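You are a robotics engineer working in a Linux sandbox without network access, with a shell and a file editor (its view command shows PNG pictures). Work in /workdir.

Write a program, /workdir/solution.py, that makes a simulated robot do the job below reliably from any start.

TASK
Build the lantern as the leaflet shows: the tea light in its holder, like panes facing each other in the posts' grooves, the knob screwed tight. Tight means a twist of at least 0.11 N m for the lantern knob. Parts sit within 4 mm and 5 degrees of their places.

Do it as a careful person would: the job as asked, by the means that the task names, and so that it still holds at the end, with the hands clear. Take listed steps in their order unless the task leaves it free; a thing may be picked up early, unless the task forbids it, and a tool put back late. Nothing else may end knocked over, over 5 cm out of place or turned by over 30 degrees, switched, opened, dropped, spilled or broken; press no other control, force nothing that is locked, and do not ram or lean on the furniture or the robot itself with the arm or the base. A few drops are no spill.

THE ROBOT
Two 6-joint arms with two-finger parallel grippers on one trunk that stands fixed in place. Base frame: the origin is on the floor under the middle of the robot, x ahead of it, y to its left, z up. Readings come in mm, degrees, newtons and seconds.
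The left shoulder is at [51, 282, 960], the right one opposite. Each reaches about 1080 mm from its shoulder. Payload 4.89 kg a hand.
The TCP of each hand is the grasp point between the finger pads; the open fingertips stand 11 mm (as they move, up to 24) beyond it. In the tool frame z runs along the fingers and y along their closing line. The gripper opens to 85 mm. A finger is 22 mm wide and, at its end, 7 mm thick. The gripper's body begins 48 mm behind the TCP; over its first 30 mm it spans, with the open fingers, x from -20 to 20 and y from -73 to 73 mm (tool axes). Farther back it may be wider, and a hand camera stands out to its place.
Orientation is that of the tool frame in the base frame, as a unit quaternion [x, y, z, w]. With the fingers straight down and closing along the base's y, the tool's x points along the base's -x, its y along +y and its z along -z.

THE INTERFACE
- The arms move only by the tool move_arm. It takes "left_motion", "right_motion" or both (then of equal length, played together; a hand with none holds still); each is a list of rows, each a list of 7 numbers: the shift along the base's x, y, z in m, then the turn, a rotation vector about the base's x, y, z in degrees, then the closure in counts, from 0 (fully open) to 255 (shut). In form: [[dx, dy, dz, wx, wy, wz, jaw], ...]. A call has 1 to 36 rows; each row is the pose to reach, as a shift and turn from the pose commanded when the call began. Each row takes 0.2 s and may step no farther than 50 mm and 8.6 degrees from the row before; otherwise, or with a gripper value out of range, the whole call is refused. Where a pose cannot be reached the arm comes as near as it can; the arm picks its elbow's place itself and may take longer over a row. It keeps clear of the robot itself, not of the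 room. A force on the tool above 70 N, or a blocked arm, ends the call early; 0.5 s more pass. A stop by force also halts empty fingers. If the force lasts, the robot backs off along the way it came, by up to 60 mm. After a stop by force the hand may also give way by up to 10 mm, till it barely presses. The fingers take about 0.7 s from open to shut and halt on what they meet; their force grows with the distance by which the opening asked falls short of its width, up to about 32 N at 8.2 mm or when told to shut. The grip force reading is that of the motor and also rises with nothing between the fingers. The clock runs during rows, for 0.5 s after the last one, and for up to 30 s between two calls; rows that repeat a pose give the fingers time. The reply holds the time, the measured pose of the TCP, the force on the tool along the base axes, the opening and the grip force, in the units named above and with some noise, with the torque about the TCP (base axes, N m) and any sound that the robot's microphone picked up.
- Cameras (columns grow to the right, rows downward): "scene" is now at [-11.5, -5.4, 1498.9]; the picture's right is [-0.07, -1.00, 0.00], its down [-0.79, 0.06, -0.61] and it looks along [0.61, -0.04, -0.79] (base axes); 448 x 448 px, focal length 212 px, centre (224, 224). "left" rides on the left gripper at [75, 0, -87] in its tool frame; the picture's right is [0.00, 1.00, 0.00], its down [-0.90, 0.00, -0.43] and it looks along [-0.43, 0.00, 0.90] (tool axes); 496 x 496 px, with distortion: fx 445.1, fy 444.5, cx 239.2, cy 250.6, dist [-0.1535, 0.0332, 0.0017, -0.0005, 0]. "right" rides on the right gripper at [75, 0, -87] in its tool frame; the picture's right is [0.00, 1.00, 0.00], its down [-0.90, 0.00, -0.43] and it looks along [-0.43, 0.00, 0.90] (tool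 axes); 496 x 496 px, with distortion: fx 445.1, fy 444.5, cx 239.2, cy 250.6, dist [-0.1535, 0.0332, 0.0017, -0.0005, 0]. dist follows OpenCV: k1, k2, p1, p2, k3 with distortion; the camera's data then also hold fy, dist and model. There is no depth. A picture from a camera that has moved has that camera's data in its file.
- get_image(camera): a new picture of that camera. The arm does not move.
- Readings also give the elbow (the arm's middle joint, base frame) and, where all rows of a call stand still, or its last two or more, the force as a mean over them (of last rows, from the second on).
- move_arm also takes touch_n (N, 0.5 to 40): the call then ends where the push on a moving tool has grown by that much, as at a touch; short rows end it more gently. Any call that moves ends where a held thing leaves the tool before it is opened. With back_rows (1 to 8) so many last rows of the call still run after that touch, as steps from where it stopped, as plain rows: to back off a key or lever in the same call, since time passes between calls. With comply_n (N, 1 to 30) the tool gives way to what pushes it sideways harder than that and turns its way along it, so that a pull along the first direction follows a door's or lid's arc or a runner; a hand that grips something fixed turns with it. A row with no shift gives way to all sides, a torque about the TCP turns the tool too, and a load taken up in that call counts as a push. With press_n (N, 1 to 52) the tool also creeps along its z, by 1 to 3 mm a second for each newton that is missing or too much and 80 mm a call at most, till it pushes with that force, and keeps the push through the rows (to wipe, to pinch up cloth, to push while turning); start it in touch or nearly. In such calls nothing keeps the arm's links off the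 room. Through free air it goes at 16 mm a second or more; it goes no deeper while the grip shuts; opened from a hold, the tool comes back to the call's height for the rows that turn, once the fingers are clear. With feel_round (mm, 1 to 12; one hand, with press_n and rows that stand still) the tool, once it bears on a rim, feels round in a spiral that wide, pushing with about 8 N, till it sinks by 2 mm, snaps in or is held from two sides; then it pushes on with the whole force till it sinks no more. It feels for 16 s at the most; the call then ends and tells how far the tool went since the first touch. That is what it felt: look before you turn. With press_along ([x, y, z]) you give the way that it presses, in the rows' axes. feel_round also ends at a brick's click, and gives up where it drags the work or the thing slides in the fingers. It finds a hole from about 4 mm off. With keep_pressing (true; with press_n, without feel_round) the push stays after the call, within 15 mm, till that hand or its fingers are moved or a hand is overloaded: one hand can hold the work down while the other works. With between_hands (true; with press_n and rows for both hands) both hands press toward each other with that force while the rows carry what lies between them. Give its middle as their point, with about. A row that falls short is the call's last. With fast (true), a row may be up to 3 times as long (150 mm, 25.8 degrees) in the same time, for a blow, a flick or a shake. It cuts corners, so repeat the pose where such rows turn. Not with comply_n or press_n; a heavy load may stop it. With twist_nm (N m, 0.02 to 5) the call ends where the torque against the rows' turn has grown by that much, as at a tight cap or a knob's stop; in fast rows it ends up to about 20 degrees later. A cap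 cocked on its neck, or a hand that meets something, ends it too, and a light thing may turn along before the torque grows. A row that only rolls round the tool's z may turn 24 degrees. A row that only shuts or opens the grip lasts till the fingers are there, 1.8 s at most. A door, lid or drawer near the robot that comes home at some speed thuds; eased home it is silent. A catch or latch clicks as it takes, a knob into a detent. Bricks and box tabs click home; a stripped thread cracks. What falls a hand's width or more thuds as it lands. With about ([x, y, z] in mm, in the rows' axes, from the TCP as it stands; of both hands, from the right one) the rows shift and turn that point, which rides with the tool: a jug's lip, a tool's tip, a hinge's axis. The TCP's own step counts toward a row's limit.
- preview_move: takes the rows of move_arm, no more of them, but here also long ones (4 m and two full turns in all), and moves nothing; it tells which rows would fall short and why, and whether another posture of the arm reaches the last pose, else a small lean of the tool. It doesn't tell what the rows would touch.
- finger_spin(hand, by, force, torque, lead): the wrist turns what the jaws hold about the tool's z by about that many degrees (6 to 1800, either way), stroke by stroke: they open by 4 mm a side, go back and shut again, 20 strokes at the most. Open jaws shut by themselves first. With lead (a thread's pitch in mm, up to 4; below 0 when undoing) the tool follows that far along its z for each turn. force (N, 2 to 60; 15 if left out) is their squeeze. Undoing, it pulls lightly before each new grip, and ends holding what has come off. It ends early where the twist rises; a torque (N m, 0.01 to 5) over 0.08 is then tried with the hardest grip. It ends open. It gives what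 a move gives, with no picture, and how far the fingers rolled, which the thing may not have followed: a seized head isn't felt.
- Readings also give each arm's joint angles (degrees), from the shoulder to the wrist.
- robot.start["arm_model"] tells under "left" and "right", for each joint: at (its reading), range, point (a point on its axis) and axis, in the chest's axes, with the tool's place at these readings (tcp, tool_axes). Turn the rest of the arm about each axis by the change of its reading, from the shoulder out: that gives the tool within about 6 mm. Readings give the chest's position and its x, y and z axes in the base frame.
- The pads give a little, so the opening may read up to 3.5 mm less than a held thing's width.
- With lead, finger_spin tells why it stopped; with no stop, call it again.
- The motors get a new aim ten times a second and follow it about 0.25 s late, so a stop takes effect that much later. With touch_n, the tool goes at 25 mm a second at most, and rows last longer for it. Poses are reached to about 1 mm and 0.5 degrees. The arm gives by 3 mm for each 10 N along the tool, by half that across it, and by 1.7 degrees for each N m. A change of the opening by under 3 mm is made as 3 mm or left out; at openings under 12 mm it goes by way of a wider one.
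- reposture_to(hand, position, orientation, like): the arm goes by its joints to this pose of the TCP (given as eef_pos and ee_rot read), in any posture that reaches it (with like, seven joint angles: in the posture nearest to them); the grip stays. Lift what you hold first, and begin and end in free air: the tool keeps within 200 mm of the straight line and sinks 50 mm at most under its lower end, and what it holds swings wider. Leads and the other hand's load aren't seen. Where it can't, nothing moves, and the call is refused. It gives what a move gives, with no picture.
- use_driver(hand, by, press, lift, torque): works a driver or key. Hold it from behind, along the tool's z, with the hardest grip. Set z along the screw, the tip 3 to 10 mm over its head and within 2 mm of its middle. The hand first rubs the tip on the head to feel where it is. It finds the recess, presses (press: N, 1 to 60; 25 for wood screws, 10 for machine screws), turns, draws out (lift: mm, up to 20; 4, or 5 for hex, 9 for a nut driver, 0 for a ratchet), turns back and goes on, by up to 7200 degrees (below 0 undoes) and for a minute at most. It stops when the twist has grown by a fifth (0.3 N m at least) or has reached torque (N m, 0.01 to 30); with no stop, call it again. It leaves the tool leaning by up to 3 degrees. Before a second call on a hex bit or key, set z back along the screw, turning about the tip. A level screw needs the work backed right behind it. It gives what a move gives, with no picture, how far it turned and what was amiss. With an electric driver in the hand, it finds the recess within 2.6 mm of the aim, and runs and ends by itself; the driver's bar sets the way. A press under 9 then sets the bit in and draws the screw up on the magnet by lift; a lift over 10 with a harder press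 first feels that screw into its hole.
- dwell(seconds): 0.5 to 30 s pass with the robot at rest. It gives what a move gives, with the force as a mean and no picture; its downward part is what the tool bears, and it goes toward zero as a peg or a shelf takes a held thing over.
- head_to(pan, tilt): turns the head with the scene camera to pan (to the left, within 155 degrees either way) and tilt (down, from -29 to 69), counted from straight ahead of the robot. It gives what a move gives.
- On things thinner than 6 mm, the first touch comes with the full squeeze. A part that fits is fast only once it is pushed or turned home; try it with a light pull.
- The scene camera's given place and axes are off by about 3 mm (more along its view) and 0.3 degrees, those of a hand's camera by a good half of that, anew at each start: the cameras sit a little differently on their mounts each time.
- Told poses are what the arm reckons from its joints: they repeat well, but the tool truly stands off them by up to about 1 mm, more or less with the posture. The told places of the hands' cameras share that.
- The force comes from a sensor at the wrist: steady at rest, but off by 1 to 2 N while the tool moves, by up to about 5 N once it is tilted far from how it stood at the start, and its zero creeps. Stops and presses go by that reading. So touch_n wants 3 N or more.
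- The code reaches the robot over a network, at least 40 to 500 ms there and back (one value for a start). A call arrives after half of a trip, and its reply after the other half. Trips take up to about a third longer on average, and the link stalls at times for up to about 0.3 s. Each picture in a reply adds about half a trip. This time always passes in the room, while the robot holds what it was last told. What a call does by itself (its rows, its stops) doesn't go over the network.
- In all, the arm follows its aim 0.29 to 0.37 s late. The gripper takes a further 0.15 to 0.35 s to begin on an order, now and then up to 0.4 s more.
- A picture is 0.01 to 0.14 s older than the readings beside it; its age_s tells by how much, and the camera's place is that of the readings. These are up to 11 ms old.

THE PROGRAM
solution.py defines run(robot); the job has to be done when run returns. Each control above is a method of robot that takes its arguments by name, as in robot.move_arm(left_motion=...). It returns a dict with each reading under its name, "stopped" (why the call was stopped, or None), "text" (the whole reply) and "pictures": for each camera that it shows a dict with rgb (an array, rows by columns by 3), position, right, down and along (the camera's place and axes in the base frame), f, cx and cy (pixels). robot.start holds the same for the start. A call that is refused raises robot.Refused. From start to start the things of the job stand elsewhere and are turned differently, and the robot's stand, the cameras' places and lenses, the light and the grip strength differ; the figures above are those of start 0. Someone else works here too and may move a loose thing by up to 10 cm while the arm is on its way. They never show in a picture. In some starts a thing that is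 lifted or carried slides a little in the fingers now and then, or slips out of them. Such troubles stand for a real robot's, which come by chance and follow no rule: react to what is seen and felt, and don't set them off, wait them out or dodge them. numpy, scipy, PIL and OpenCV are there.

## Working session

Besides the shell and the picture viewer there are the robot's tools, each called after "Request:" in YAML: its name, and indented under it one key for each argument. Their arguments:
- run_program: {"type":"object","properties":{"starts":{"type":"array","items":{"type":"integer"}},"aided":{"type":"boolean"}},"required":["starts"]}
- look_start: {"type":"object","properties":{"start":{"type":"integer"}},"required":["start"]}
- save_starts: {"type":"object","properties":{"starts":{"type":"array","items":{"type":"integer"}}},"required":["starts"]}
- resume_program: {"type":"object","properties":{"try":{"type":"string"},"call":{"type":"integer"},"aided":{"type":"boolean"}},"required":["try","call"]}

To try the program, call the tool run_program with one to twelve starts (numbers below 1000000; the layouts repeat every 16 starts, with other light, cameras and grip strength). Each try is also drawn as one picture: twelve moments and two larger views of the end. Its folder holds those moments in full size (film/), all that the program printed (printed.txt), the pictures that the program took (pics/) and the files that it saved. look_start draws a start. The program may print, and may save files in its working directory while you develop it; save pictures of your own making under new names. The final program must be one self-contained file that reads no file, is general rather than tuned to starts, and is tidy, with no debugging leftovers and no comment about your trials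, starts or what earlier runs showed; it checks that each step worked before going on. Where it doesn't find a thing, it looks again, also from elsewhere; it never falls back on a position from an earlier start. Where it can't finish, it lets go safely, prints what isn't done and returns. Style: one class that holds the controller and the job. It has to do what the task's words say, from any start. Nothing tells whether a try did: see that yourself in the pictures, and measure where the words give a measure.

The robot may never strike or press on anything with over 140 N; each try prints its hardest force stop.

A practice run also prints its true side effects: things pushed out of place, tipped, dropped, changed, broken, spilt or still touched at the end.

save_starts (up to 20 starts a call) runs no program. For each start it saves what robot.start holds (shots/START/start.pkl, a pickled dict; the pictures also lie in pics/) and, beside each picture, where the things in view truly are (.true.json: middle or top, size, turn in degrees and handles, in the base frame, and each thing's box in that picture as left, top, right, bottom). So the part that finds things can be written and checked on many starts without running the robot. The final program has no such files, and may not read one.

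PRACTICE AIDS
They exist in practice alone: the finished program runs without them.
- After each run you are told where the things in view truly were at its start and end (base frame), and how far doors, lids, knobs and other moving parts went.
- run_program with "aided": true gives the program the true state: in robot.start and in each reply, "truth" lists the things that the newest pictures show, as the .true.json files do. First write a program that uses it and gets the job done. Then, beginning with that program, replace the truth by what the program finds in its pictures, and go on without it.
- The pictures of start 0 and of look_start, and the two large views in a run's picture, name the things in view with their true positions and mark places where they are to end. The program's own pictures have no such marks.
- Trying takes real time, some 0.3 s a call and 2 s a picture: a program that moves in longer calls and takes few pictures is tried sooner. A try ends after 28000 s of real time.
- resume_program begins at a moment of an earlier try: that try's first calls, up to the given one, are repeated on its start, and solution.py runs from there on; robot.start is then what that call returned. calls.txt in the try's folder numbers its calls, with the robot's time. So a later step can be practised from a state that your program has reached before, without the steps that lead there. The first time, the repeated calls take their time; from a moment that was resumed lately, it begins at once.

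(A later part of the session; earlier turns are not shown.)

Request:
run_program:
  starts: [188,189,190,191,192,193,194,195,196,197,198,199]

```text
start 188: the program ran to its end; ended at 1063 s after 468 calls; force stops 0; side effects: none; picture: runs/040_start188/film.png
truly, at the start (base frame, mm): tea light holder middle [665.0, -235.0, 776.0], turned -90.0 degrees; battery tea light middle [745.0, -235.0, 790.0], turned -90.0 degrees; lantern post middle [655.0, 55.0, 836.0], turned 0.0 degrees; lantern post middle [655.0, 110.0, 836.0], turned -90.0 degrees; lantern post middle [655.0, 165.0, 836.0], turned 180.0 degrees; lantern post middle [655.0, 220.0, 836.0], turned -90.0 degrees; berry pane middle [766.0, 235.0, 821.0], turned -90.0 degrees; blue flower pane middle [766.0, 100.0, 821.0], turned -90.0 degrees; berry pane middle [826.0, 100.0, 821.0], turned -90.0 degrees; blue flower pane middle [826.0, 235.0, 821.0], turned -90.0 degrees; lantern top frame middle [657.0, -355.0, 777.0], turned -90.0 degrees; lantern roof middle [825.0, -355.0, 803.0], turned -90.0 degrees; lantern knob middle [922.0, -235.0, 774.0], turned -112.0 degrees; lantern base middle [730.0, -100.0, 783.0], turned -90.0 degrees; lantern work board middle [735.0, -100.0, 775.0], turned -90.0 degrees; 34 mm flat brush middle [778.0, 602.0, 774.0], turned -155.0 degrees
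truly, at the end (base frame, mm): lantern post middle [680.0, -150.0, 842.0], turned -1.0 degrees; lantern post middle [780.0, -51.0, 842.0], turned 179.0 degrees; lantern post middle [680.0, -50.0, 842.0], turned -89.0 degrees; berry pane middle [730.0, -50.0, 845.0], turned 0.0 degrees; blue flower pane middle [680.0, -100.0, 845.0], turned -90.0 degrees; lantern top frame middle [730.0, -100.0, 908.0], turned -91.0 degrees; lantern roof middle [730.0, -100.0, 943.0], turned -92.0 degrees; lantern knob middle [730.0, -100.0, 981.0], turned -99.0 degrees
truly, parts that move: drying box door turns from 0 (shut) to 110 (open) degrees: 0 at the start, 0 to 0 on the way, 0 at the end; drying box knob turns from -35 (shut) to 35 (open) degrees: -35 at the start, -35 to -35 on the way, -35 at the end
The lantern is built.

start 189: the program ran to its end; ended at 1104 s after 505 calls; force stops 0; side effects: none; picture: runs/040_start189/film.png
truly, at the start (base frame, mm): tea light holder middle [715.0, -135.0, 776.0], turned -90.0 degrees; battery tea light middle [863.0, 111.0, 790.0], turned -88.0 degrees; lantern post middle [705.0, 155.0, 836.0], turned 0.0 degrees; lantern post middle [705.0, 210.0, 836.0], turned -90.0 degrees; lantern post middle [705.0, 265.0, 836.0], turned -180.0 degrees; lantern post middle [705.0, 320.0, 836.0], turned -90.0 degrees; berry pane middle [816.0, 335.0, 821.0], turned -90.0 degrees; blue flower pane middle [816.0, 200.0, 821.0], turned -90.0 degrees; berry pane middle [876.0, 200.0, 821.0], turned -90.0 degrees; blue flower pane middle [876.0, 335.0, 821.0], turned -90.0 degrees; lantern top frame middle [707.0, -255.0, 777.0], turned -90.0 degrees; lantern roof middle [961.0, -244.0, 802.0], turned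 75.0 degrees; lantern knob middle [926.0, -65.0, 783.0], turned 3.0 degrees; lantern base middle [780.0, 0.0, 783.0], turned -90.0 degrees; lantern work board middle [785.0, 0.0, 775.0], turned -90.0 degrees
truly, at the end (base frame, mm): lantern post middle [730.0, -49.0, 842.0], turned -1.0 degrees; lantern post middle [731.0, 51.0, 842.0], turned -92.0 degrees; berry pane middle [730.0, 1.0, 845.0], turned -90.0 degrees; lantern top frame middle [780.0, 0.0, 909.0], turned -1.0 degrees; lantern roof middle [780.0, 0.0, 943.0], turned 88.0 degrees; lantern knob middle [780.0, 0.0, 981.0], turned -14.0 degrees
truly, parts that move: drying box door turns from 0 (shut) to 110 (open) degrees: 0 at the start, 0 to 0 on the way, 0 at the end; drying box knob turns from -35 (shut) to 35 (open) degrees: -35 at the start, -35 to -35 on the way, -35 at the end
The lantern is built.

start 190: the program ran to its end; ended at 1015 s after 470 calls; force stops 0; side effects: none; picture: runs/040_start190/film.png
truly, at the start (base frame, mm): tea light holder middle [599.0, -43.0, 776.0], turned -93.0 degrees; battery tea light middle [745.0, -235.0, 790.0], turned -90.0 degrees; lantern post middle [655.0, 55.0, 836.0], turned 0.0 degrees; lantern post middle [655.0, 110.0, 836.0], turned -90.0 degrees; lantern post middle [655.0, 165.0, 836.0], turned 180.0 degrees; lantern post middle [655.0, 220.0, 836.0], turned -90.0 degrees; berry pane middle [766.0, 235.0, 821.0], turned -90.0 degrees; blue flower pane middle [766.0, 100.0, 821.0], turned -90.0 degrees; berry pane middle [826.0, 100.0, 821.0], turned -90.0 degrees; blue flower pane middle [826.0, 235.0, 821.0], turned -90.0 degrees; lantern top frame middle [657.0, -355.0, 777.0], turned -90.0 degrees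; lantern roof middle [965.0, -340.0, 794.0], turned 50.0 degrees; lantern knob middle [858.0, -125.0, 783.0], turned -79.0 degrees; lantern base middle [730.0, -100.0, 783.0], turned -90.0 degrees; lantern work board middle [735.0, -100.0, 775.0], turned -90.0 degrees; 34 mm flat brush middle [778.0, 602.0, 774.0], turned -155.0 degrees
truly, at the end (base frame, mm): lantern post middle [679.0, -150.0, 842.0], turned -2.0 degrees; lantern post middle [781.0, -51.0, 842.0], turned 178.0 degrees; lantern post middle [681.0, -49.0, 843.0], turned -91.0 degrees; berry pane middle [731.0, -50.0, 845.0], turned -1.0 degrees; berry pane middle [729.0, -150.0, 845.0], turned 0.0 degrees; blue flower pane middle [680.0, -99.0, 845.0], turned -91.0 degrees; lantern top frame middle [730.0, -100.0, 908.0], turned -91.0 degrees; lantern roof middle [730.0, -100.0, 943.0], turned 88.0 degrees; lantern knob middle [730.0, -100.0, 981.0], turned 144.0 degrees
truly, parts that move: drying box door turns from 0 (shut) to 110 (open) degrees: 0 at the start, 0 to 0 on the way, 0 at the end; drying box knob turns from -35 (shut) to 35 (open) degrees: -35 at the start, -35 to -35 on the way, -35 at the end
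The lantern is built.

start 191: the program ran to its end; ended at 993 s after 472 calls; force stops 0; side effects: none; picture: runs/040_start191/film.png
truly, at the start (base frame, mm): tea light holder middle [618.0, -19.0, 776.0], turned 30.0 degrees; battery tea light middle [745.0, -235.0, 790.0], turned -90.0 degrees; lantern post middle [655.0, 55.0, 836.0], turned 0.0 degrees; lantern post middle [655.0, 110.0, 836.0], turned -90.0 degrees; lantern post middle [655.0, 165.0, 836.0], turned 180.0 degrees; lantern post middle [655.0, 220.0, 836.0], turned -90.0 degrees; berry pane middle [766.0, 235.0, 821.0], turned -90.0 degrees; blue flower pane middle [766.0, 100.0, 821.0], turned -90.0 degrees; berry pane middle [826.0, 100.0, 821.0], turned -90.0 degrees; blue flower pane middle [826.0, 235.0, 821.0], turned -90.0 degrees; lantern top frame middle [657.0, -355.0, 777.0], turned -90.0 degrees; lantern roof middle [895.0, -292.0, 803.0], turned -76.0 degrees; lantern knob middle [879.0, -125.0, 783.0], turned 75.0 degrees; lantern base middle [730.0, -100.0, 783.0], turned -90.0 degrees; lantern work board middle [735.0, -100.0, 775.0], turned -90.0 degrees
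truly, at the end (base frame, mm): lantern post middle [679.0, -149.0, 842.0], turned -2.0 degrees; lantern post middle [781.0, -51.0, 842.0], turned 178.0 degrees; lantern post middle [681.0, -49.0, 842.0], turned -91.0 degrees; berry pane middle [731.0, -50.0, 845.0], turned -1.0 degrees; blue flower pane middle [680.0, -100.0, 845.0], turned -91.0 degrees; lantern top frame middle [730.0, -100.0, 908.0], turned -91.0 degrees; lantern roof middle [729.0, -100.0, 943.0], turned -91.0 degrees; lantern knob middle [729.0, -100.0, 981.0], turned 28.0 degrees
truly, parts that move: drying box door turns from 0 (shut) to 110 (open) degrees: 0 at the start, 0 to 0 on the way, 0 at the end; drying box knob turns from -35 (shut) to 35 (open) degrees: -35 at the start, -35 to -35 on the way, -35 at the end
The lantern is built.

start 192: the program ran to its end; ended at 567 s after 261 calls; force stops 0; side effects: none; picture: runs/040_start192/film.png
truly, at the start (base frame, mm): tea light holder middle [766.0, 12.0, 776.0], turned -65.0 degrees; battery tea light middle [745.0, -235.0, 790.0], turned -90.0 degrees; lantern post middle [655.0, 55.0, 836.0], turned 0.0 degrees; lantern post middle [655.0, 110.0, 836.0], turned -90.0 degrees; lantern post middle [655.0, 165.0, 836.0], turned 180.0 degrees; lantern post middle [655.0, 220.0, 836.0], turned -90.0 degrees; berry pane middle [766.0, 235.0, 821.0], turned -90.0 degrees; blue flower pane middle [766.0, 100.0, 821.0], turned -90.0 degrees; berry pane middle [826.0, 100.0, 821.0], turned -90.0 degrees; blue flower pane middle [826.0, 235.0, 821.0], turned -90.0 degrees; lantern top frame middle [657.0, -355.0, 777.0], turned -90.0 degrees; lantern roof middle [906.0, -303.0, 802.0], turned -30.0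 degrees; lantern knob middle [851.0, -164.0, 783.0], turned -115.0 degrees; lantern base middle [730.0, -100.0, 783.0], turned -90.0 degrees; lantern work board middle [735.0, -100.0, 775.0], turned -90.0 degrees; 34 mm flat brush middle [778.0, 602.0, 774.0], turned -155.0 degrees
truly, at the end (base frame, mm): tea light holder middle [730.0, -101.0, 800.0], turned -124.0 degrees; battery tea light middle [730.0, -100.0, 817.0], turned -90.0 degrees; lantern post middle [680.0, -150.0, 842.0], turned 0.0 degrees; lantern post middle [780.0, -50.0, 842.0], turned 180.0 degrees; lantern post middle [780.0, -150.0, 842.0], turned 90.0 degrees; lantern post middle [680.0, -50.0, 842.0], turned -91.0 degrees; berry pane middle [766.0, 235.0, 821.0], turned -90.0 degrees; blue flower pane middle [709.0, 98.0, 791.0], turned -91.0 degrees; berry pane middle [826.0, 100.0, 821.0], turned -90.0 degrees; blue flower pane middle [826.0, 235.0, 821.0], turned -90.0 degrees; lantern top frame middle [657.0, -355.0, 777.0], turned -90.0 degrees; lantern roof middle [907.0, -303.0, 802.0], turned -30.0 degrees; lantern knob middle [851.0, -164.0, 783.0], turned -115.0 degrees
truly, parts that move: drying box door turns from 0 (shut) to 110 (open) degrees: 0 at the start, 0 to 0 on the way, 0 at the end
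Starting on the blue pane again: a part slipped out of the fingers.
Stopped, as the blue pane is lost. Not done: the panes, the top frame, the roof, the knob, tightening the knob.

start 193: the program ran to its end; ended at 1117 s after 518 calls; force stops 0; side effects: none; picture: runs/040_start193/film.png
truly, at the start (base frame, mm): tea light holder middle [765.0, -335.0, 776.0], turned -90.0 degrees; battery tea light middle [845.0, -335.0, 790.0], turned -90.0 degrees; lantern post middle [755.0, -45.0, 836.0], turned 0.0 degrees; lantern post middle [755.0, 10.0, 836.0], turned -90.0 degrees; lantern post middle [755.0, 65.0, 836.0], turned -180.0 degrees; lantern post middle [755.0, 120.0, 836.0], turned -90.0 degrees; berry pane middle [866.0, 135.0, 821.0], turned -90.0 degrees; blue flower pane middle [866.0, 0.0, 821.0], turned -90.0 degrees; berry pane middle [926.0, 0.0, 821.0], turned -90.0 degrees; blue flower pane middle [926.0, 135.0, 821.0], turned -90.0 degrees; lantern top frame middle [757.0, -455.0, 777.0], turned -90.0 degrees; lantern roof middle [925.0, -455.0, 803.0], turned -90.0 degrees; lantern knob middle [975.0, -349.0, 783.0], turned -122.0 degrees; lantern base middle [830.0, -200.0, 783.0], turned -90.0 degrees
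truly, at the end (base frame, mm): lantern post middle [779.0, -249.0, 842.0], turned -2.0 degrees; lantern post middle [781.0, -149.0, 842.0], turned -92.0 degrees; lantern post middle [879.0, -251.0, 842.0], turned 88.0 degrees; lantern post middle [881.0, -151.0, 842.0], turned 179.0 degrees; berry pane middle [780.0, -199.0, 845.0], turned -91.0 degrees; blue flower pane middle [829.0, -250.0, 845.0], turned 179.0 degrees; blue flower pane middle [831.0, -150.0, 845.0], turned -1.0 degrees; lantern top frame middle [830.0, -200.0, 908.0], turned -92.0 degrees; lantern roof middle [830.0, -200.0, 943.0], turned -91.0 degrees; lantern knob middle [830.0, -200.0, 981.0], turned -125.0 degrees
truly, parts that move: drying box door turns from 0 (shut) to 110 (open) degrees: 0 at the start, 0 to 0 on the way, 0 at the end; drying box knob turns from -35 (shut) to 35 (open) degrees: -35 at the start, -35 to -35 on the way, -35 at the end
Starting on the knob again: a part slipped out of the fingers.
The lantern is built.

start 194: the program ran to its end; ended at 962 s after 474 calls; force stops 0; side effects: none; picture: runs/040_start194/film.png
truly, at the start (base frame, mm): tea light holder middle [715.0, -235.0, 776.0], turned -90.0 degrees; battery tea light middle [795.0, -235.0, 790.0], turned -90.0 degrees; lantern post middle [705.0, 55.0, 836.0], turned 0.0 degrees; lantern post middle [705.0, 110.0, 836.0], turned -90.0 degrees; lantern post middle [705.0, 165.0, 836.0], turned 180.0 degrees; lantern post middle [705.0, 220.0, 836.0], turned -90.0 degrees; berry pane middle [816.0, 235.0, 821.0], turned -90.0 degrees; blue flower pane middle [816.0, 100.0, 821.0], turned -90.0 degrees; berry pane middle [876.0, 100.0, 821.0], turned -90.0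 degrees; blue flower pane middle [876.0, 235.0, 821.0], turned -90.0 degrees; lantern top frame middle [707.0, -355.0, 777.0], turned -90.0 degrees; lantern roof middle [875.0, -355.0, 803.0], turned -90.0 degrees; lantern knob middle [924.0, -196.0, 783.0], turned 143.0 degrees; lantern base middle [780.0, -100.0, 783.0], turned -90.0 degrees; lantern work board middle [785.0, -100.0, 775.0], turned -90.0 degrees
truly, at the end (base frame, mm): lantern post middle [730.0, -150.0, 842.0], turned -1.0 degrees; lantern post middle [830.0, -50.0, 842.0], turned 179.0 degrees; lantern post middle [730.0, -50.0, 842.0], turned -91.0 degrees; berry pane middle [780.0, -50.0, 845.0], turned 0.0 degrees; blue flower pane middle [730.0, -99.0, 845.0], turned -90.0 degrees; lantern top frame middle [780.0, -100.0, 908.0], turned -91.0 degrees; lantern roof middle [780.0, -100.0, 943.0], turned -91.0 degrees; lantern knob middle [780.0, -100.0, 981.0], turned 142.0 degrees
truly, parts that move: drying box door turns from 0 (shut) to 110 (open) degrees: 0 at the start, 0 to 0 on the way, 0 at the end; drying box knob turns from -35 (shut) to 35 (open) degrees: -35 at the start, -35 to -35 on the way, -35 at the end
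The lantern is built.

start 195: the program ran to its end; ended at 749 s after 376 calls; force stops 0; side effects: none; picture: runs/040_start195/film.png
truly, at the start (base frame, mm): tea light holder middle [715.0, -40.0, 776.0], turned 136.0 degrees; battery tea light middle [745.0, -285.0, 790.0], turned -90.0 degrees; lantern post middle [655.0, 5.0, 836.0], turned 0.0 degrees; lantern post middle [655.0, 60.0, 836.0], turned -90.0 degrees; lantern post middle [655.0, 115.0, 836.0], turned 180.0 degrees; lantern post middle [655.0, 170.0, 836.0], turned -90.0 degrees; berry pane middle [766.0, 185.0, 821.0], turned -90.0 degrees; blue flower pane middle [766.0, 50.0, 821.0], turned -90.0 degrees; berry pane middle [826.0, 50.0, 821.0], turned -90.0 degrees; blue flower pane middle [826.0, 185.0, 821.0], turned -90.0 degrees; lantern top frame middle [657.0, -405.0, 777.0], turned -90.0 degrees; lantern roof middle [934.0, -410.0, 799.0], turned 46.0 degrees; lantern knob middle [837.0, -128.0, 783.0], turned -146.0 degrees; lantern base middle [730.0, -150.0, 783.0], turned -90.0 degrees; lantern work board middle [735.0, -150.0, 775.0], turned -90.0 degrees; 34 mm flat brush middle [778.0, 552.0, 774.0], turned -155.0 degrees
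truly, at the end (base frame, mm): tea light holder middle [730.0, -150.0, 800.0], turned 60.0 degrees; battery tea light middle [730.0, -150.0, 817.0], turned -75.0 degrees; lantern post middle [680.0, -200.0, 842.0], turned 0.0 degrees; lantern post middle [780.0, -100.0, 842.0], turned -180.0 degrees; lantern post middle [780.0, -200.0, 842.0], turned 90.0 degrees; lantern post middle [680.0, -100.0, 842.0], turned -90.0 degrees; berry pane middle [731.0, -101.0, 845.0], turned 0.0 degrees; blue flower pane middle [780.0, -150.0, 845.0], turned -90.0 degrees; berry pane middle [730.0, -200.0, 845.0], turned -180.0 degrees; blue flower pane middle [734.0, 104.0, 784.0], turned -89.0 degrees; lantern top frame middle [657.0, -405.0, 777.0], turned -90.0 degrees; lantern roof middle [934.0, -410.0, 799.0], turned 46.0 degrees; lantern knob middle [746.0, -285.0, 783.0], turned -160.0 degrees
truly, parts that move: drying box door turns from 0 (shut) to 110 (open) degrees: 0 at the start, 0 to 0 on the way, 0 at the end
Starting on the blue pane again: a part slipped out of the fingers.
Stopped, as the blue pane is lost. Not done: the panes, the top frame, the roof, the knob, tightening the knob.

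start 196: the program ran to its end; ended at 966 s after 463 calls; force stops 0; side effects: none; picture: runs/040_start196/film.png
truly, at the start (base frame, mm): tea light holder middle [615.0, -135.0, 776.0], turned -90.0 degrees; battery tea light middle [544.0, 86.0, 790.0], turned -80.0 degrees; lantern post middle [605.0, 155.0, 836.0], turned 0.0 degrees; lantern post middle [605.0, 210.0, 836.0], turned -90.0 degrees; lantern post middle [605.0, 265.0, 836.0], turned 180.0 degrees; lantern post middle [605.0, 320.0, 836.0], turned -90.0 degrees; berry pane middle [716.0, 335.0, 821.0], turned -90.0 degrees; blue flower pane middle [716.0, 200.0, 821.0], turned -90.0 degrees; berry pane middle [776.0, 200.0, 821.0], turned -90.0 degrees; blue flower pane middle [776.0, 335.0, 821.0], turned -90.0 degrees; lantern top frame middle [607.0, -255.0, 777.0], turned -90.0 degrees; lantern roof middle [850.0, -322.0, 803.0], turned 83.0 degrees; lantern knob middle [886.0, -145.0, 774.0], turned -61.0 degrees; lantern base middle [680.0, 0.0, 783.0], turned -90.0 degrees; lantern work board middle [685.0, 0.0, 775.0], turned -90.0 degrees; paint cup middle [970.0, 400.0, 790.0], turned -90.0 degrees
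truly, at the end (base frame, mm): lantern post middle [630.0, -50.0, 842.0], turned 0.0 degrees; lantern post middle [630.0, 50.0, 842.0], turned -89.0 degrees; lantern post middle [730.0, 50.0, 842.0], turned 180.0 degrees; berry pane middle [680.0, 50.0, 845.0], turned -180.0 degrees; blue flower pane middle [630.0, 1.0, 845.0], turned -90.0 degrees; lantern top frame middle [680.0, 0.0, 908.0], turned -90.0 degrees; lantern roof middle [680.0, 0.0, 943.0], turned 89.0 degrees; lantern knob middle [680.0, 0.0, 981.0], turned -63.0 degrees
truly, parts that move: drying box door turns from 0 (shut) to 110 (open) degrees: 0 at the start, 0 to 0 on the way, 0 at the end; drying box knob turns from -35 (shut) to 35 (open) degrees: -35 at the start, -35 to -35 on the way, -35 at the end
The lantern is built.

start 197: the program ran to its end; ended at 1078 s after 478 calls; force stops 0; side effects: none; picture: runs/040_start197/film.png
truly, at the start (base frame, mm): tea light holder middle [615.0, -235.0, 776.0], turned -90.0 degrees; battery tea light middle [565.0, 7.0, 790.0], turned -55.0 degrees; lantern post middle [605.0, 55.0, 836.0], turned 0.0 degrees; lantern post middle [605.0, 110.0, 836.0], turned -90.0 degrees; lantern post middle [605.0, 165.0, 836.0], turned 180.0 degrees; lantern post middle [605.0, 220.0, 836.0], turned -90.0 degrees; berry pane middle [716.0, 235.0, 821.0], turned -90.0 degrees; blue flower pane middle [716.0, 100.0, 821.0], turned -90.0 degrees; berry pane middle [776.0, 100.0, 821.0], turned -90.0 degrees; blue flower pane middle [776.0, 235.0, 821.0], turned -90.0 degrees; lantern top frame middle [607.0, -355.0, 777.0], turned -90.0 degrees; lantern roof middle [775.0, -355.0, 803.0], turned -90.0 degrees; lantern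 knob middle [861.0, -236.0, 774.0], turned 108.0 degrees; lantern base middle [680.0, -100.0, 783.0], turned -90.0 degrees; lantern work board middle [685.0, -100.0, 775.0], turned -90.0 degrees; 34 mm flat brush middle [728.0, 602.0, 774.0], turned -155.0 degrees
truly, at the end (base frame, mm): lantern post middle [629.0, -149.0, 842.0], turned -1.0 degrees; lantern post middle [731.0, -51.0, 842.0], turned 178.0 degrees; lantern post middle [631.0, -49.0, 842.0], turned -92.0 degrees; berry pane middle [679.0, -150.0, 845.0], turned -1.0 degrees; berry pane middle [681.0, -50.0, 845.0], turned -1.0 degrees; blue flower pane middle [630.0, -99.0, 845.0], turned -91.0 degrees; lantern top frame middle [680.0, -100.0, 908.0], turned -91.0 degrees; lantern roof middle [680.0, -100.0, 943.0], turned -91.0 degrees; lantern knob middle [680.0, -100.0, 981.0], turned 122.0 degrees
truly, parts that move: drying box door turns from 0 (shut) to 110 (open) degrees: 0 at the start, 0 to 0 on the way, 0 at the end; drying box knob turns from -35 (shut) to 35 (open) degrees: -35 at the start, -35 to -35 on the way, -35 at the end
Starting on the roof again: the roof is not where it was.
The lantern is built.

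start 198: the program ran to its end; ended at 1077 s after 479 calls; force stops 0; side effects: none; picture: runs/040_start198/film.png
truly, at the start (base frame, mm): tea light holder middle [715.0, -235.0, 776.0], turned -90.0 degrees; battery tea light middle [795.0, -235.0, 790.0], turned -90.0 degrees; lantern post middle [705.0, 55.0, 836.0], turned 0.0 degrees; lantern post middle [705.0, 110.0, 836.0], turned -90.0 degrees; lantern post middle [705.0, 165.0, 836.0], turned -180.0 degrees; lantern post middle [705.0, 220.0, 836.0], turned -90.0 degrees; berry pane middle [816.0, 235.0, 821.0], turned -90.0 degrees; blue flower pane middle [816.0, 100.0, 821.0], turned -90.0 degrees; berry pane middle [876.0, 100.0, 821.0], turned -90.0 degrees; blue flower pane middle [876.0, 235.0, 821.0], turned -90.0 degrees; lantern top frame middle [707.0, -355.0, 777.0], turned -90.0 degrees; lantern roof middle [958.0, -421.0, 802.0], turned 98.0 degrees; lantern knob middle [976.0, -246.0, 774.0], turned -112.0 degrees; lantern base middle [780.0, -100.0, 783.0], turned -90.0 degrees; lantern work board middle [785.0, -100.0, 775.0], turned -90.0 degrees
truly, at the end (base frame, mm): lantern post middle [729.0, -149.0, 842.0], turned -1.0 degrees; lantern post middle [831.0, -51.0, 842.0], turned 179.0 degrees; lantern post middle [731.0, -49.0, 842.0], turned -90.0 degrees; berry pane middle [780.0, -50.0, 845.0], turned -1.0 degrees; blue flower pane middle [730.0, -99.0, 845.0], turned -90.0 degrees; lantern top frame middle [780.0, -100.0, 908.0], turned -91.0 degrees; lantern roof middle [780.0, -100.0, 943.0], turned 88.0 degrees; lantern knob middle [780.0, -100.0, 981.0], turned -114.0 degrees
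truly, parts that move: drying box door turns from 0 (shut) to 110 (open) degrees: 0 at the start, 0 to 0 on the way, 0 at the end; drying box knob turns from -35 (shut) to 35 (open) degrees: -35 at the start, -35 to -35 on the way, -35 at the end
The lantern is built.

start 199: the program ran to its end; ended at 1121 s after 508 calls; force stops 0; side effects: none; picture: runs/040_start199/film.png
truly, at the start (base frame, mm): tea light holder middle [655.0, 53.0, 776.0], turned -83.0 degrees; battery tea light middle [803.0, 107.0, 790.0], turned 143.0 degrees; lantern post middle [705.0, 155.0, 836.0], turned 0.0 degrees; lantern post middle [705.0, 210.0, 836.0], turned -90.0 degrees; lantern post middle [705.0, 265.0, 836.0], turned 180.0 degrees; lantern post middle [705.0, 320.0, 836.0], turned -90.0 degrees; berry pane middle [816.0, 335.0, 821.0], turned -90.0 degrees; blue flower pane middle [816.0, 200.0, 821.0], turned -90.0 degrees; berry pane middle [876.0, 200.0, 821.0], turned -90.0 degrees; blue flower pane middle [876.0, 335.0, 821.0], turned -90.0 degrees; lantern top frame middle [707.0, -255.0, 777.0], turned -90.0 degrees; lantern roof middle [947.0, -208.0, 803.0], turned -176.0 degrees; lantern knob middle [939.0, 2.0, 783.0], turned -117.0 degrees; lantern base middle [780.0, 0.0, 783.0], turned -90.0 degrees; lantern work board middle [785.0, 0.0, 775.0], turned -90.0 degrees
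truly, at the end (base frame, mm): lantern post middle [729.0, -49.0, 842.0], turned -1.0 degrees; lantern post middle [731.0, 51.0, 842.0], turned -91.0 degrees; berry pane middle [730.0, 1.0, 845.0], turned -90.0 degrees; lantern top frame middle [780.0, 0.0, 908.0], turned -1.0 degrees; lantern roof middle [780.0, 0.0, 943.0], turned 178.0 degrees; lantern knob middle [780.0, 0.0, 981.0], turned -119.0 degrees
truly, parts that move: drying box door turns from 0 (shut) to 110 (open) degrees: 0 at the start, 0 to 0 on the way, 0 at the end
Starting on the light again: the light is not where it was.
The lantern is built.
```

View /workdir/runs/040_start192/film.png

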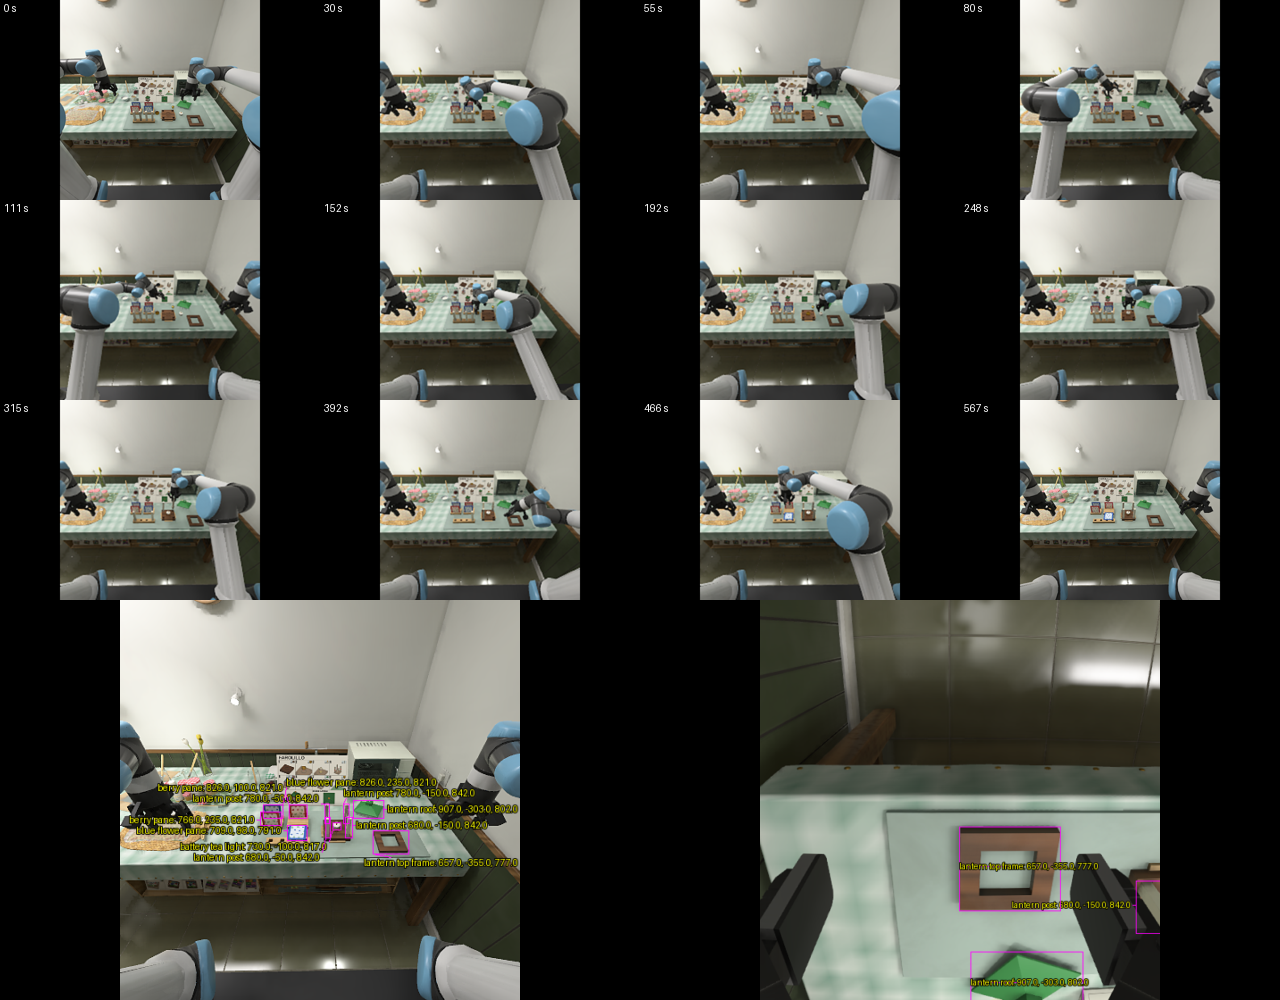

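View /workdir/runs/040_start195/film.png

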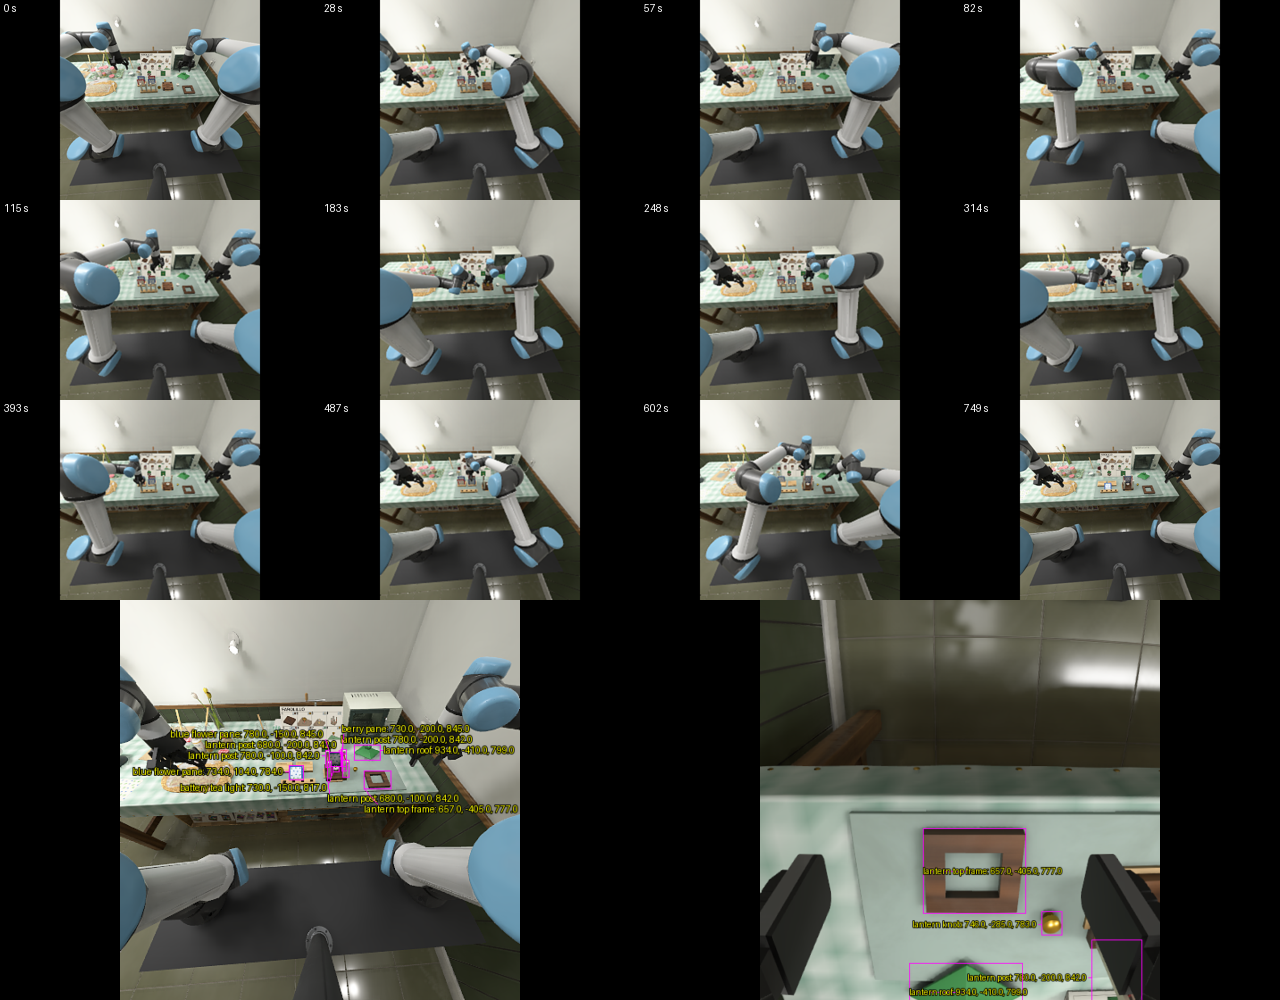

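```bash
cd /workdir; ls runs/040_start192 runs/040_start192/pics | head -30; wc -l runs/040_start192/calls.txt; sed -n 215,250p runs/040_start192/calls.txt | cut -c1-330
```

```text
runs/040_start192:
calls.txt
film
film.png
pics
printed.txt
solution.py

runs/040_start192/pics:
000_left.json
000_left.png
000_right.json
000_right.png
000_scene.json
000_scene.png
005_right.json
005_right.png
008_right.json
008_right.png
010_right.json
010_right.png
014_right.json
014_right.png
017_right.json
017_right.png
021_right.json
021_right.png
025_right.json
025_right.png
028_right.json
261 runs/040_start192/calls.txt
215 425.4 s move_arm
216 428.9 s move_arm
217 429.0 s get_image
218 429.2 s get_image
219 431.2 s move_arm
220 432.8 s move_arm
221 432.9 s get_image
222 433.2 s get_image
223 441.8 s move_arm
224 443.2 s move_arm
225 447.0 s move_arm
226 447.1 s get_image
227 448.5 s move_arm
228 448.7 s get_image
229 449.8 s move_arm
230 453.2 s move_arm
231 453.4 s get_image
232 455.1 s move_arm
233 456.9 s move_arm
234 458.4 s move_arm
235 460.0 s move_arm
236 461.6 s move_arm
237 466.3 s move_arm
238 467.9 s move_arm
239 468.1 s get_image
240 470.2 s move_arm
241 470.4 s get_image
242 482.4 s move_arm
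243 482.6 s get_image
244 493.0 s move_arm
245 493.1 s get_image
246 500.7 s move_arm
247 500.9 s get_image
248 509.8 s move_arm
249 509.9 s get_image
250 518.4 s move_arm
```

```bash
cd /workdir && cat src/a_geom.py
```

```text
"""Builds the lantern kit: holder, tea light, posts, panes, top frame, roof, knob.

Lengths are in mm, angles in degrees, poses are 4 x 4 matrices in the robot's base frame.
A part's own frame has its origin in the middle of its underside and z up.
"""
import itertools
from contextlib import contextmanager, suppress
from functools import lru_cache
from types import SimpleNamespace as Record

import cv2
import numpy as np
from numpy.linalg import inv as inverse
from scipy import ndimage
from scipy.spatial import ConvexHull
from scipy.spatial.transform import Rotation

X, Y, Z = np.eye(3)


# ---------------------------------------------------------------- poses

def pose(rotation=None, position=(0, 0, 0)):
    matrix = np.eye(4)
    matrix[:3, 3] = position
    if rotation is not None:
        matrix[:3, :3] = rotation
    return matrix


def turn(vector):
    """The pose that turns by a rotation vector."""
    return pose(Rotation.from_rotvec(vector, degrees=True).as_matrix())


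def shift(vector):
    return pose(None, vector)


def apply(matrix, points):
    return np.asarray(points, float) @ matrix[:3, :3].T + matrix[:3, 3]


def turn_between(a, b):
    """The rotation vector, in base axes, that takes pose a's axes to pose b's."""
    return Rotation.from_matrix(b[:3, :3] @ a[:3, :3].T).as_rotvec(degrees=True)


def nudge(step, pivot=np.zeros(3)):
    """The pose that turns by step[3:] about a pivot and shifts by step[:3]."""
    return shift(pivot + step[:3]) @ turn(step[3:]) @ shift(-pivot)


def norm(vector):
    return np.linalg.norm(vector, axis=-1)


def angle(a, b):
    return np.degrees(np.arccos(np.clip(a @ b / norm(a) / norm(b), -1, 1)))


DOWN = turn(180 * Y)


# ---------------------------------------------------------------- shapes

def rectangle(half_x, half_y, z, x=0, y=0):
    return np.array([[x + a * half_x, y + b * half_y, z]
                     for a, b in ((-1, -1), (1, -1), (1, 1), (-1, 1))], float)


def circle(radius, z, count=16):
    t = np.linspace(0, 2 * np.pi, count, endpoint=False)
    return np.c_[radius * np.cos(t), radius * np.sin(t), np.full(count, z)]


def solid(*corners):
    """A convex body: its corners, and its faces as rows (normal, offset)."""
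    corners = np.vstack(corners)
    hull = ConvexHull(corners)
    return Record(corners=corners, triangles=hull.simplices,
                  faces=np.unique(hull.equations.round(5), axis=0))


def box(half_x, half_y, low, high, x=0, y=0):
    return solid(rectangle(half_x, half_y, low, x, y), rectangle(half_x, half_y, high, x, y))


def drum(radius, low, high):
    return solid(circle(radius, low), circle(radius, high))


def skin(solids, spacing):
    """Points spread over the surface of some solids."""
    points = []
    for piece in solids:
        for a, b, c in piece.corners[piece.triangles]:
            n = int(max(norm(a - b), norm(b - c), norm(c - a)) / spacing) + 1
            i, j = np.triu_indices(n + 1)
            points.append(a + np.outer(i, b - a) / n + np.outer(n - j, c - a) / n)
    points = np.vstack(points)
    return points[np.unique(np.round(points / spacing * 1.5), axis=0, return_index=True)[1]]


def line(a, b, spacing=3.0):
    """Samples along a straight edge, as rows (point, tangent)."""
    a, b = np.asarray(a, float), np.asarray(b, float)
    length = norm(b - a)
    count = max(3, int(length / spacing))
    margin = min(1.5, length / 3) / length
    points = a + np.outer(np.linspace(margin, 1 - margin, count), b - a)
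    return np.c_[points, np.tile((b - a) / length, (count, 1))]


def loop(corners, spacing=3.0):
    return np.vstack([line(a, b, spacing) for a, b in zip(corners, np.roll(corners, -1, 0))])


def rungs(lower, upper, spacing=4.0):
    return np.vstack([line(a, b, spacing) for a, b in zip(lower, upper)])


def ring(radius, z):
    points = circle(radius, z, int(radius * 2.5))
    return np.c_[points, np.cross(Z, points) / radius]


def shape(colour, solids, edges, height, symmetry, barrels=(), painted=None):
    """A part's model.

    It looks alike after each turn by `symmetry` degrees (0 if round). Barrels (radius, low, high)
    add the outlines of round walls; `painted` lists the solids that bear its colour, if not all do.
    """
    return Record(colour=colour, solids=solids, edges=np.vstack(edges), height=height, symmetry=symmetry,
                  barrels=barrels, skin=skin(solids, 6), paint=skin(painted or solids, 4))


SOCKETS = rectangle(50, 50, 0)
BASE_TOP, RING_TOP, SOCKET_FLOOR = 24.0, 28.0, 6.0
HOLDER, HOLDER_FLOOR, LIGHT = 15.0, 2.8, 23.6
POST, PANE, FRAME, POCKET = 135.0, 105.0, 17.0, 10.0
PLUG, EAVE, CAP_FOOT, CAP_TOP, STUD_TOP = 7.5, 12.0, 40.3, 57.6, 67.8
KNOB, THREAD, PITCH, RACK = 28.0, 5.3, 1.0, 22.0


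def post_shape():
    side = 8.85
    outline = np.array([(-side, -side), (side, -side), (side, -2.3), (4, -2.3), (4, 2.3), (side, 2.3),
                        (side, side), (2.3, side), (2.3, 4), (-2.3, 4), (-2.3, side), (-side, side)])
    low, high = (np.c_[outline, np.full(12, z)] for z in (0, POST))
    outer = np.abs(outline).max(1) == side
    rounded_top = high * (0.975, 0.975, 0.998)
    edges = [loop(rounded_top, 1.5), loop(rectangle(side, side, 0), 2), rungs(low[outer], high[outer], 6)]
    return shape("white", [box(8.7, 8.7, 0, POST - 0.2)], edges, POST, 360)


def pane_shape(colour):
    low, high = rectangle(45, 1.5, 0), rectangle(45, 1.5, PANE)
    border = [box(45, 1.5, PANE - 9, PANE), box(4, 1.5, 20, PANE, x=-41), box(4, 1.5, 20, PANE, x=41)]
    prints = [loop([(-35, y, 10), (35, y, 10), (35, y, PANE - 10), (-35, y, PANE - 10)], 5) for y in (-1.5, 1.5)]
    ends = [line((x, -1.2, z), (x, 1.2, z), 0.4) for x in (-45, 45) for z in (0, PANE)]
    edges = [loop(low), loop(high), rungs(low, high)] + prints + ends
    return shape(colour, [box(45, 1.5, 0, PANE)], edges, PANE, 180, painted=border)


SHAPES = {
    "base": shape("brown", [box(66, 66, 0, BASE_TOP), drum(27, BASE_TOP, RING_TOP)],
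                  [loop(rectangle(65.85, 65.85, BASE_TOP), 4)]
                  + [loop(rectangle(9.5, 9.5, BASE_TOP, x, y), 2.5) for x, y, _ in SOCKETS], BASE_TOP, 90),
    "holder": shape("gold", [drum(22, 0, HOLDER)], [ring(22, HOLDER), ring(19.75, HOLDER), ring(22, 0)],
                    HOLDER, 0, [(22, 1, HOLDER - 1)]),
    "light": shape("white", [drum(18.9, 0, LIGHT), drum(4, LIGHT, 41)], [ring(18.85, LIGHT), ring(18.85, 0)],
                   LIGHT, 0, [(18.9, 1, LIGHT - 1), (4.2, 27, 34)], [drum(18.9, 0, LIGHT)]),
    "post": post_shape(),
    "red pane": pane_shape("red"),
    "blue pane": pane_shape("blue"),
    "frame": shape("brown", [box(66, 14, 0, FRAME, y=s * 52) for s in (-1, 1)]
                   + [box(14, 66, 0, FRAME, x=s * 52) for s in (-1, 1)],
                   [loop(rectangle(half, half, z)) for half in (65.85, 38.1) for z in (0, FRAME)]
                   + [rungs(rectangle(66, 66, 0), rectangle(66, 66, FRAME))], FRAME, 90),
    "roof": shape("green", [box(37, 37, 0, PLUG), box(18, 18, CAP_FOOT, CAP_TOP), drum(2.8, CAP_TOP, STUD_TOP),
                            solid(rectangle(70, 70, PLUG), rectangle(70, 70, EAVE), rectangle(18, 18, CAP_FOOT))],
                  [loop(rectangle(69.8, 69.8, EAVE), 4), loop(rectangle(69.8, 69.8, PLUG), 4),
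                   loop(rectangle(17.8, 17.8, CAP_TOP), 2),
                   rungs(rectangle(17.8, 17.8, CAP_FOOT), rectangle(17.8, 17.8, CAP_TOP), 2)],
                  CAP_TOP, 90, [(2.8, CAP_TOP, STUD_TOP)]),
    "knob": shape("gold", [drum(9, 0, 11), solid(circle(9, 11), circle(14, 13), circle(14, 24.5), circle(9, KNOB))],
                  [ring(14, 24.5), ring(14, 13), ring(9, 0), ring(3.3, 0)], KNOB, 0, [(14, 13, 24.5), (9, 0, 11)]),
}


def part(kind, where):
    return Record(kind=kind, shape=SHAPES[kind], solids=SHAPES[kind].solids, pose=where, home=where, placed=False)


def middle(thing):
    return apply(thing.pose, thing.shape.height / 2 * Z)


def bottom(thing):
    return apply(thing.pose, thing.shape.skin)[:, 2].min()


def sits(thing, place):
    """Whether a part is at a place, well within what the job allows."""
    off = middle(thing) - apply(place, thing.shape.height / 2 * Z)
    return norm(off) < 3 and norm(turn_between(place, thing.pose)) < 4.5


def fallen(thing):
    return tilt(thing.pose) > 25


def resting_poses(kind):
    """The ways in which a part may come to rest: upright, lying, aslant, upside down or askew in its slot."""
    tilts = {"post": (90, 102, 78), "knob": (90, 69, 180), "light": (90,),
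             "red pane": (12, -12), "blue pane": (12, -12)}.get(kind, ())
    lying = [turn(degrees * Y) @ shift(-SHAPES[kind].height / 2 * Z) for degrees in tilts]
    return [np.eye(4)] + [raised(where, -bottom(part(kind, where))) for where in lying]


def end_for_end(thing):
    """The pose of a part with its ends exchanged. A post then looks the same."""
    return thing.pose @ shift(thing.shape.height * Z) @ turn(180 * (X + Y) / np.sqrt(2))


def tip_reach(gap):
    """How far the fingertips stand beyond the TCP."""
    return np.interp(gap, [20, 27, 43, 60, 85], [24.2, 24.0, 22.1, 18.8, 11.0])


@lru_cache(maxsize=None)
def gripper(gap):
    """The hand's solids in the tool frame: fingers and palm, then camera and wrist."""
    tip, half = tip_reach(gap), gap / 2
    fingers = [solid(rectangle(15, 23, -49), rectangle(20, 43, -85), rectangle(38, 38, -105))]
    for s in (-1, 1):
        def slab(half_x, inner, outer, z):
            return rectangle(half_x, (outer - inner) / 2, z, y=s * (inner + outer) / 2)
        fingers += [solid(slab(11, half, half + 7.5, tip), slab(11, half, half + 7.5, tip - 38)),
                    solid(slab(8, half + 7, half + 14, tip - 6), slab(8, half + 7, half + 14, tip - 38)),
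                    solid(slab(15, half + 2, half + 18, tip - 37), slab(17, half + 2, half + 34, tip - 45),
                          slab(20, 6, 65 + gap / 10, -70 - gap / 4), slab(20, 6, 45, -95))]
    rear = [box(34, 14, -125, -84, x=66), box(14, 19, -123, -85, x=-43), drum(42, -290, -105)]
    return Record(fingers=fingers, solids=fingers + rear)


@lru_cache(maxsize=None)
def gripper_skin(gap):
    return skin(gripper(gap).solids, 7)


def body(solids, where):
    return Record(solids=solids, pose=where)


def hidden(eye, points, bodies):
    """Which points some body (anything with solids and a pose) hides from the eye."""
    result = np.zeros(len(points), bool)
    for other in bodies:
        local = inverse(other.pose)
        start, ends = apply(local, eye), apply(local, points)
        for piece in other.solids:
            normals, offsets = piece.faces[:, :3], piece.faces[:, 3] + 0.15
            a, b = normals @ start + offsets, ends @ normals.T + offsets
            with np.errstate(divide="ignore", invalid="ignore"):
                crossing = a / (a - b)
            enter = np.where(a > 0, np.where(b < a, crossing, np.inf), 0).max(1)
            leave = np.where((a <= 0) & (b > 0), crossing, 1).min(1)
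            result |= enter < leave
    return result


def clearance(points, bodies):
    """A lower bound, up to 20 mm, on the distance from the points to the bodies; negative inside."""
    least, low, high = 20.0, points.min(0) - 20, points.max(0) + 20
    for other in bodies:
        for piece in other.solids:
            corners = apply(other.pose, piece.corners)
            if np.all(corners.min(0) < high) and np.all(corners.max(0) > low):
                near = points[np.all((points > corners.min(0) - 20) & (points < corners.max(0) + 20), 1)]
                if len(near):
                    local = apply(inverse(other.pose), near)
                    least = min(least, (local @ piece.faces[:, :3].T + piece.faces[:, 3]).max(1).min())
    return least


# ---------------------------------------------------------------- the arms

SIDE = {"left": 1, "right": -1}
OTHER = {"left": "right", "right": "left"}
FULL_STRETCH, FULL_ROLL, LOWEST_FOREARM = 811.0, 170.0, 850.0
CAMERA = shift((75, 0, -87.5)) @ turn(-25.5 * Y) @ turn(90 * Z)


def shoulder(hand):
    return np.array([60.0, 420.0 * SIDE[hand], 960.0])


def posture(hand, tool):
    """How far the arm stretches for a pose of the tool, how far its wrist rolls, and how high its forearm ends."""
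    wrist = tool[:3, 3] - 242 * tool[:3, 2] - shoulder(hand)
    heading = np.arctan2(wrist[1], wrist[0]) + SIDE[hand] * np.arcsin(134 / max(norm(wrist[:2]), 135))
    ahead = np.array([np.cos(heading), np.sin(heading), 0])
    link = np.cross(tool[:3, 2], np.cross(Z, ahead))
    link /= norm(link)
    forearm_end = wrist - 100 * link
    roll = np.arctan2(np.cross(tool[:3, 0], link) @ tool[:3, 2], -link @ tool[:3, 0])
    return Record(stretch=np.hypot(forearm_end @ ahead, forearm_end[2]), roll=np.degrees(roll),
                  height=(shoulder(hand) + forearm_end)[2])


def reachable(hand, tool):
    arm = posture(hand, tool)
    return 280 < arm.stretch < FULL_STRETCH - 4 and abs(arm.roll) < FULL_ROLL and arm.height > LOWEST_FOREARM


def drawn_in(hand, tool):
    """The pose, moved level toward the shoulder as far as the arm's reach asks."""
    inward = (shoulder(hand) - tool[:3, 3]) * (1, 1, 0)
    for _ in range(20):
        excess = posture(hand, tool).stretch - FULL_STRETCH
        if excess < 0:
            break
        tool = shift((excess + 1) * inward / norm(inward)) @ tool
    return tool


def glide(hand, start, goal, step):
    """Poses at most a step apart from start to goal, turning the way that the wrist can."""
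    rolls = np.array([posture(hand, end).roll for end in (start, goal)])
    if abs(rolls[1] - rolls[0]) < 20:
        rolls[:] = 0
    first, last = (end @ turn(-roll * Z) for end, roll in zip((start, goal), rolls))
    way, swing = goal[:3, 3] - start[:3, 3], turn_between(first, last)
    count = 1 + int(max(norm(way) / step, (norm(swing) + abs(rolls[1] - rolls[0])) / min(7.0, step / 3)))
    return [pose((turn(t * swing) @ first @ turn(np.interp(t, (0, 1), rolls) * Z))[:3, :3], start[:3, 3] + t * way)
            for t in np.arange(1, count + 1) / count]


def pointing(yaw, lean):
    """The tool turned down, then leant about its closing line and turned about the vertical."""
    return turn(yaw * Z) @ turn(-lean * Y) @ DOWN


def upright(where):
    """The same place and heading without any tilt."""
    return shift(where[:3, 3]) @ turn(np.degrees(np.arctan2(where[1, 0], where[0, 0])) * Z)


def tilt(where):
    return angle(where[:3, 2], Z)


def raised(where, height):
    return shift(height * Z) @ where
```

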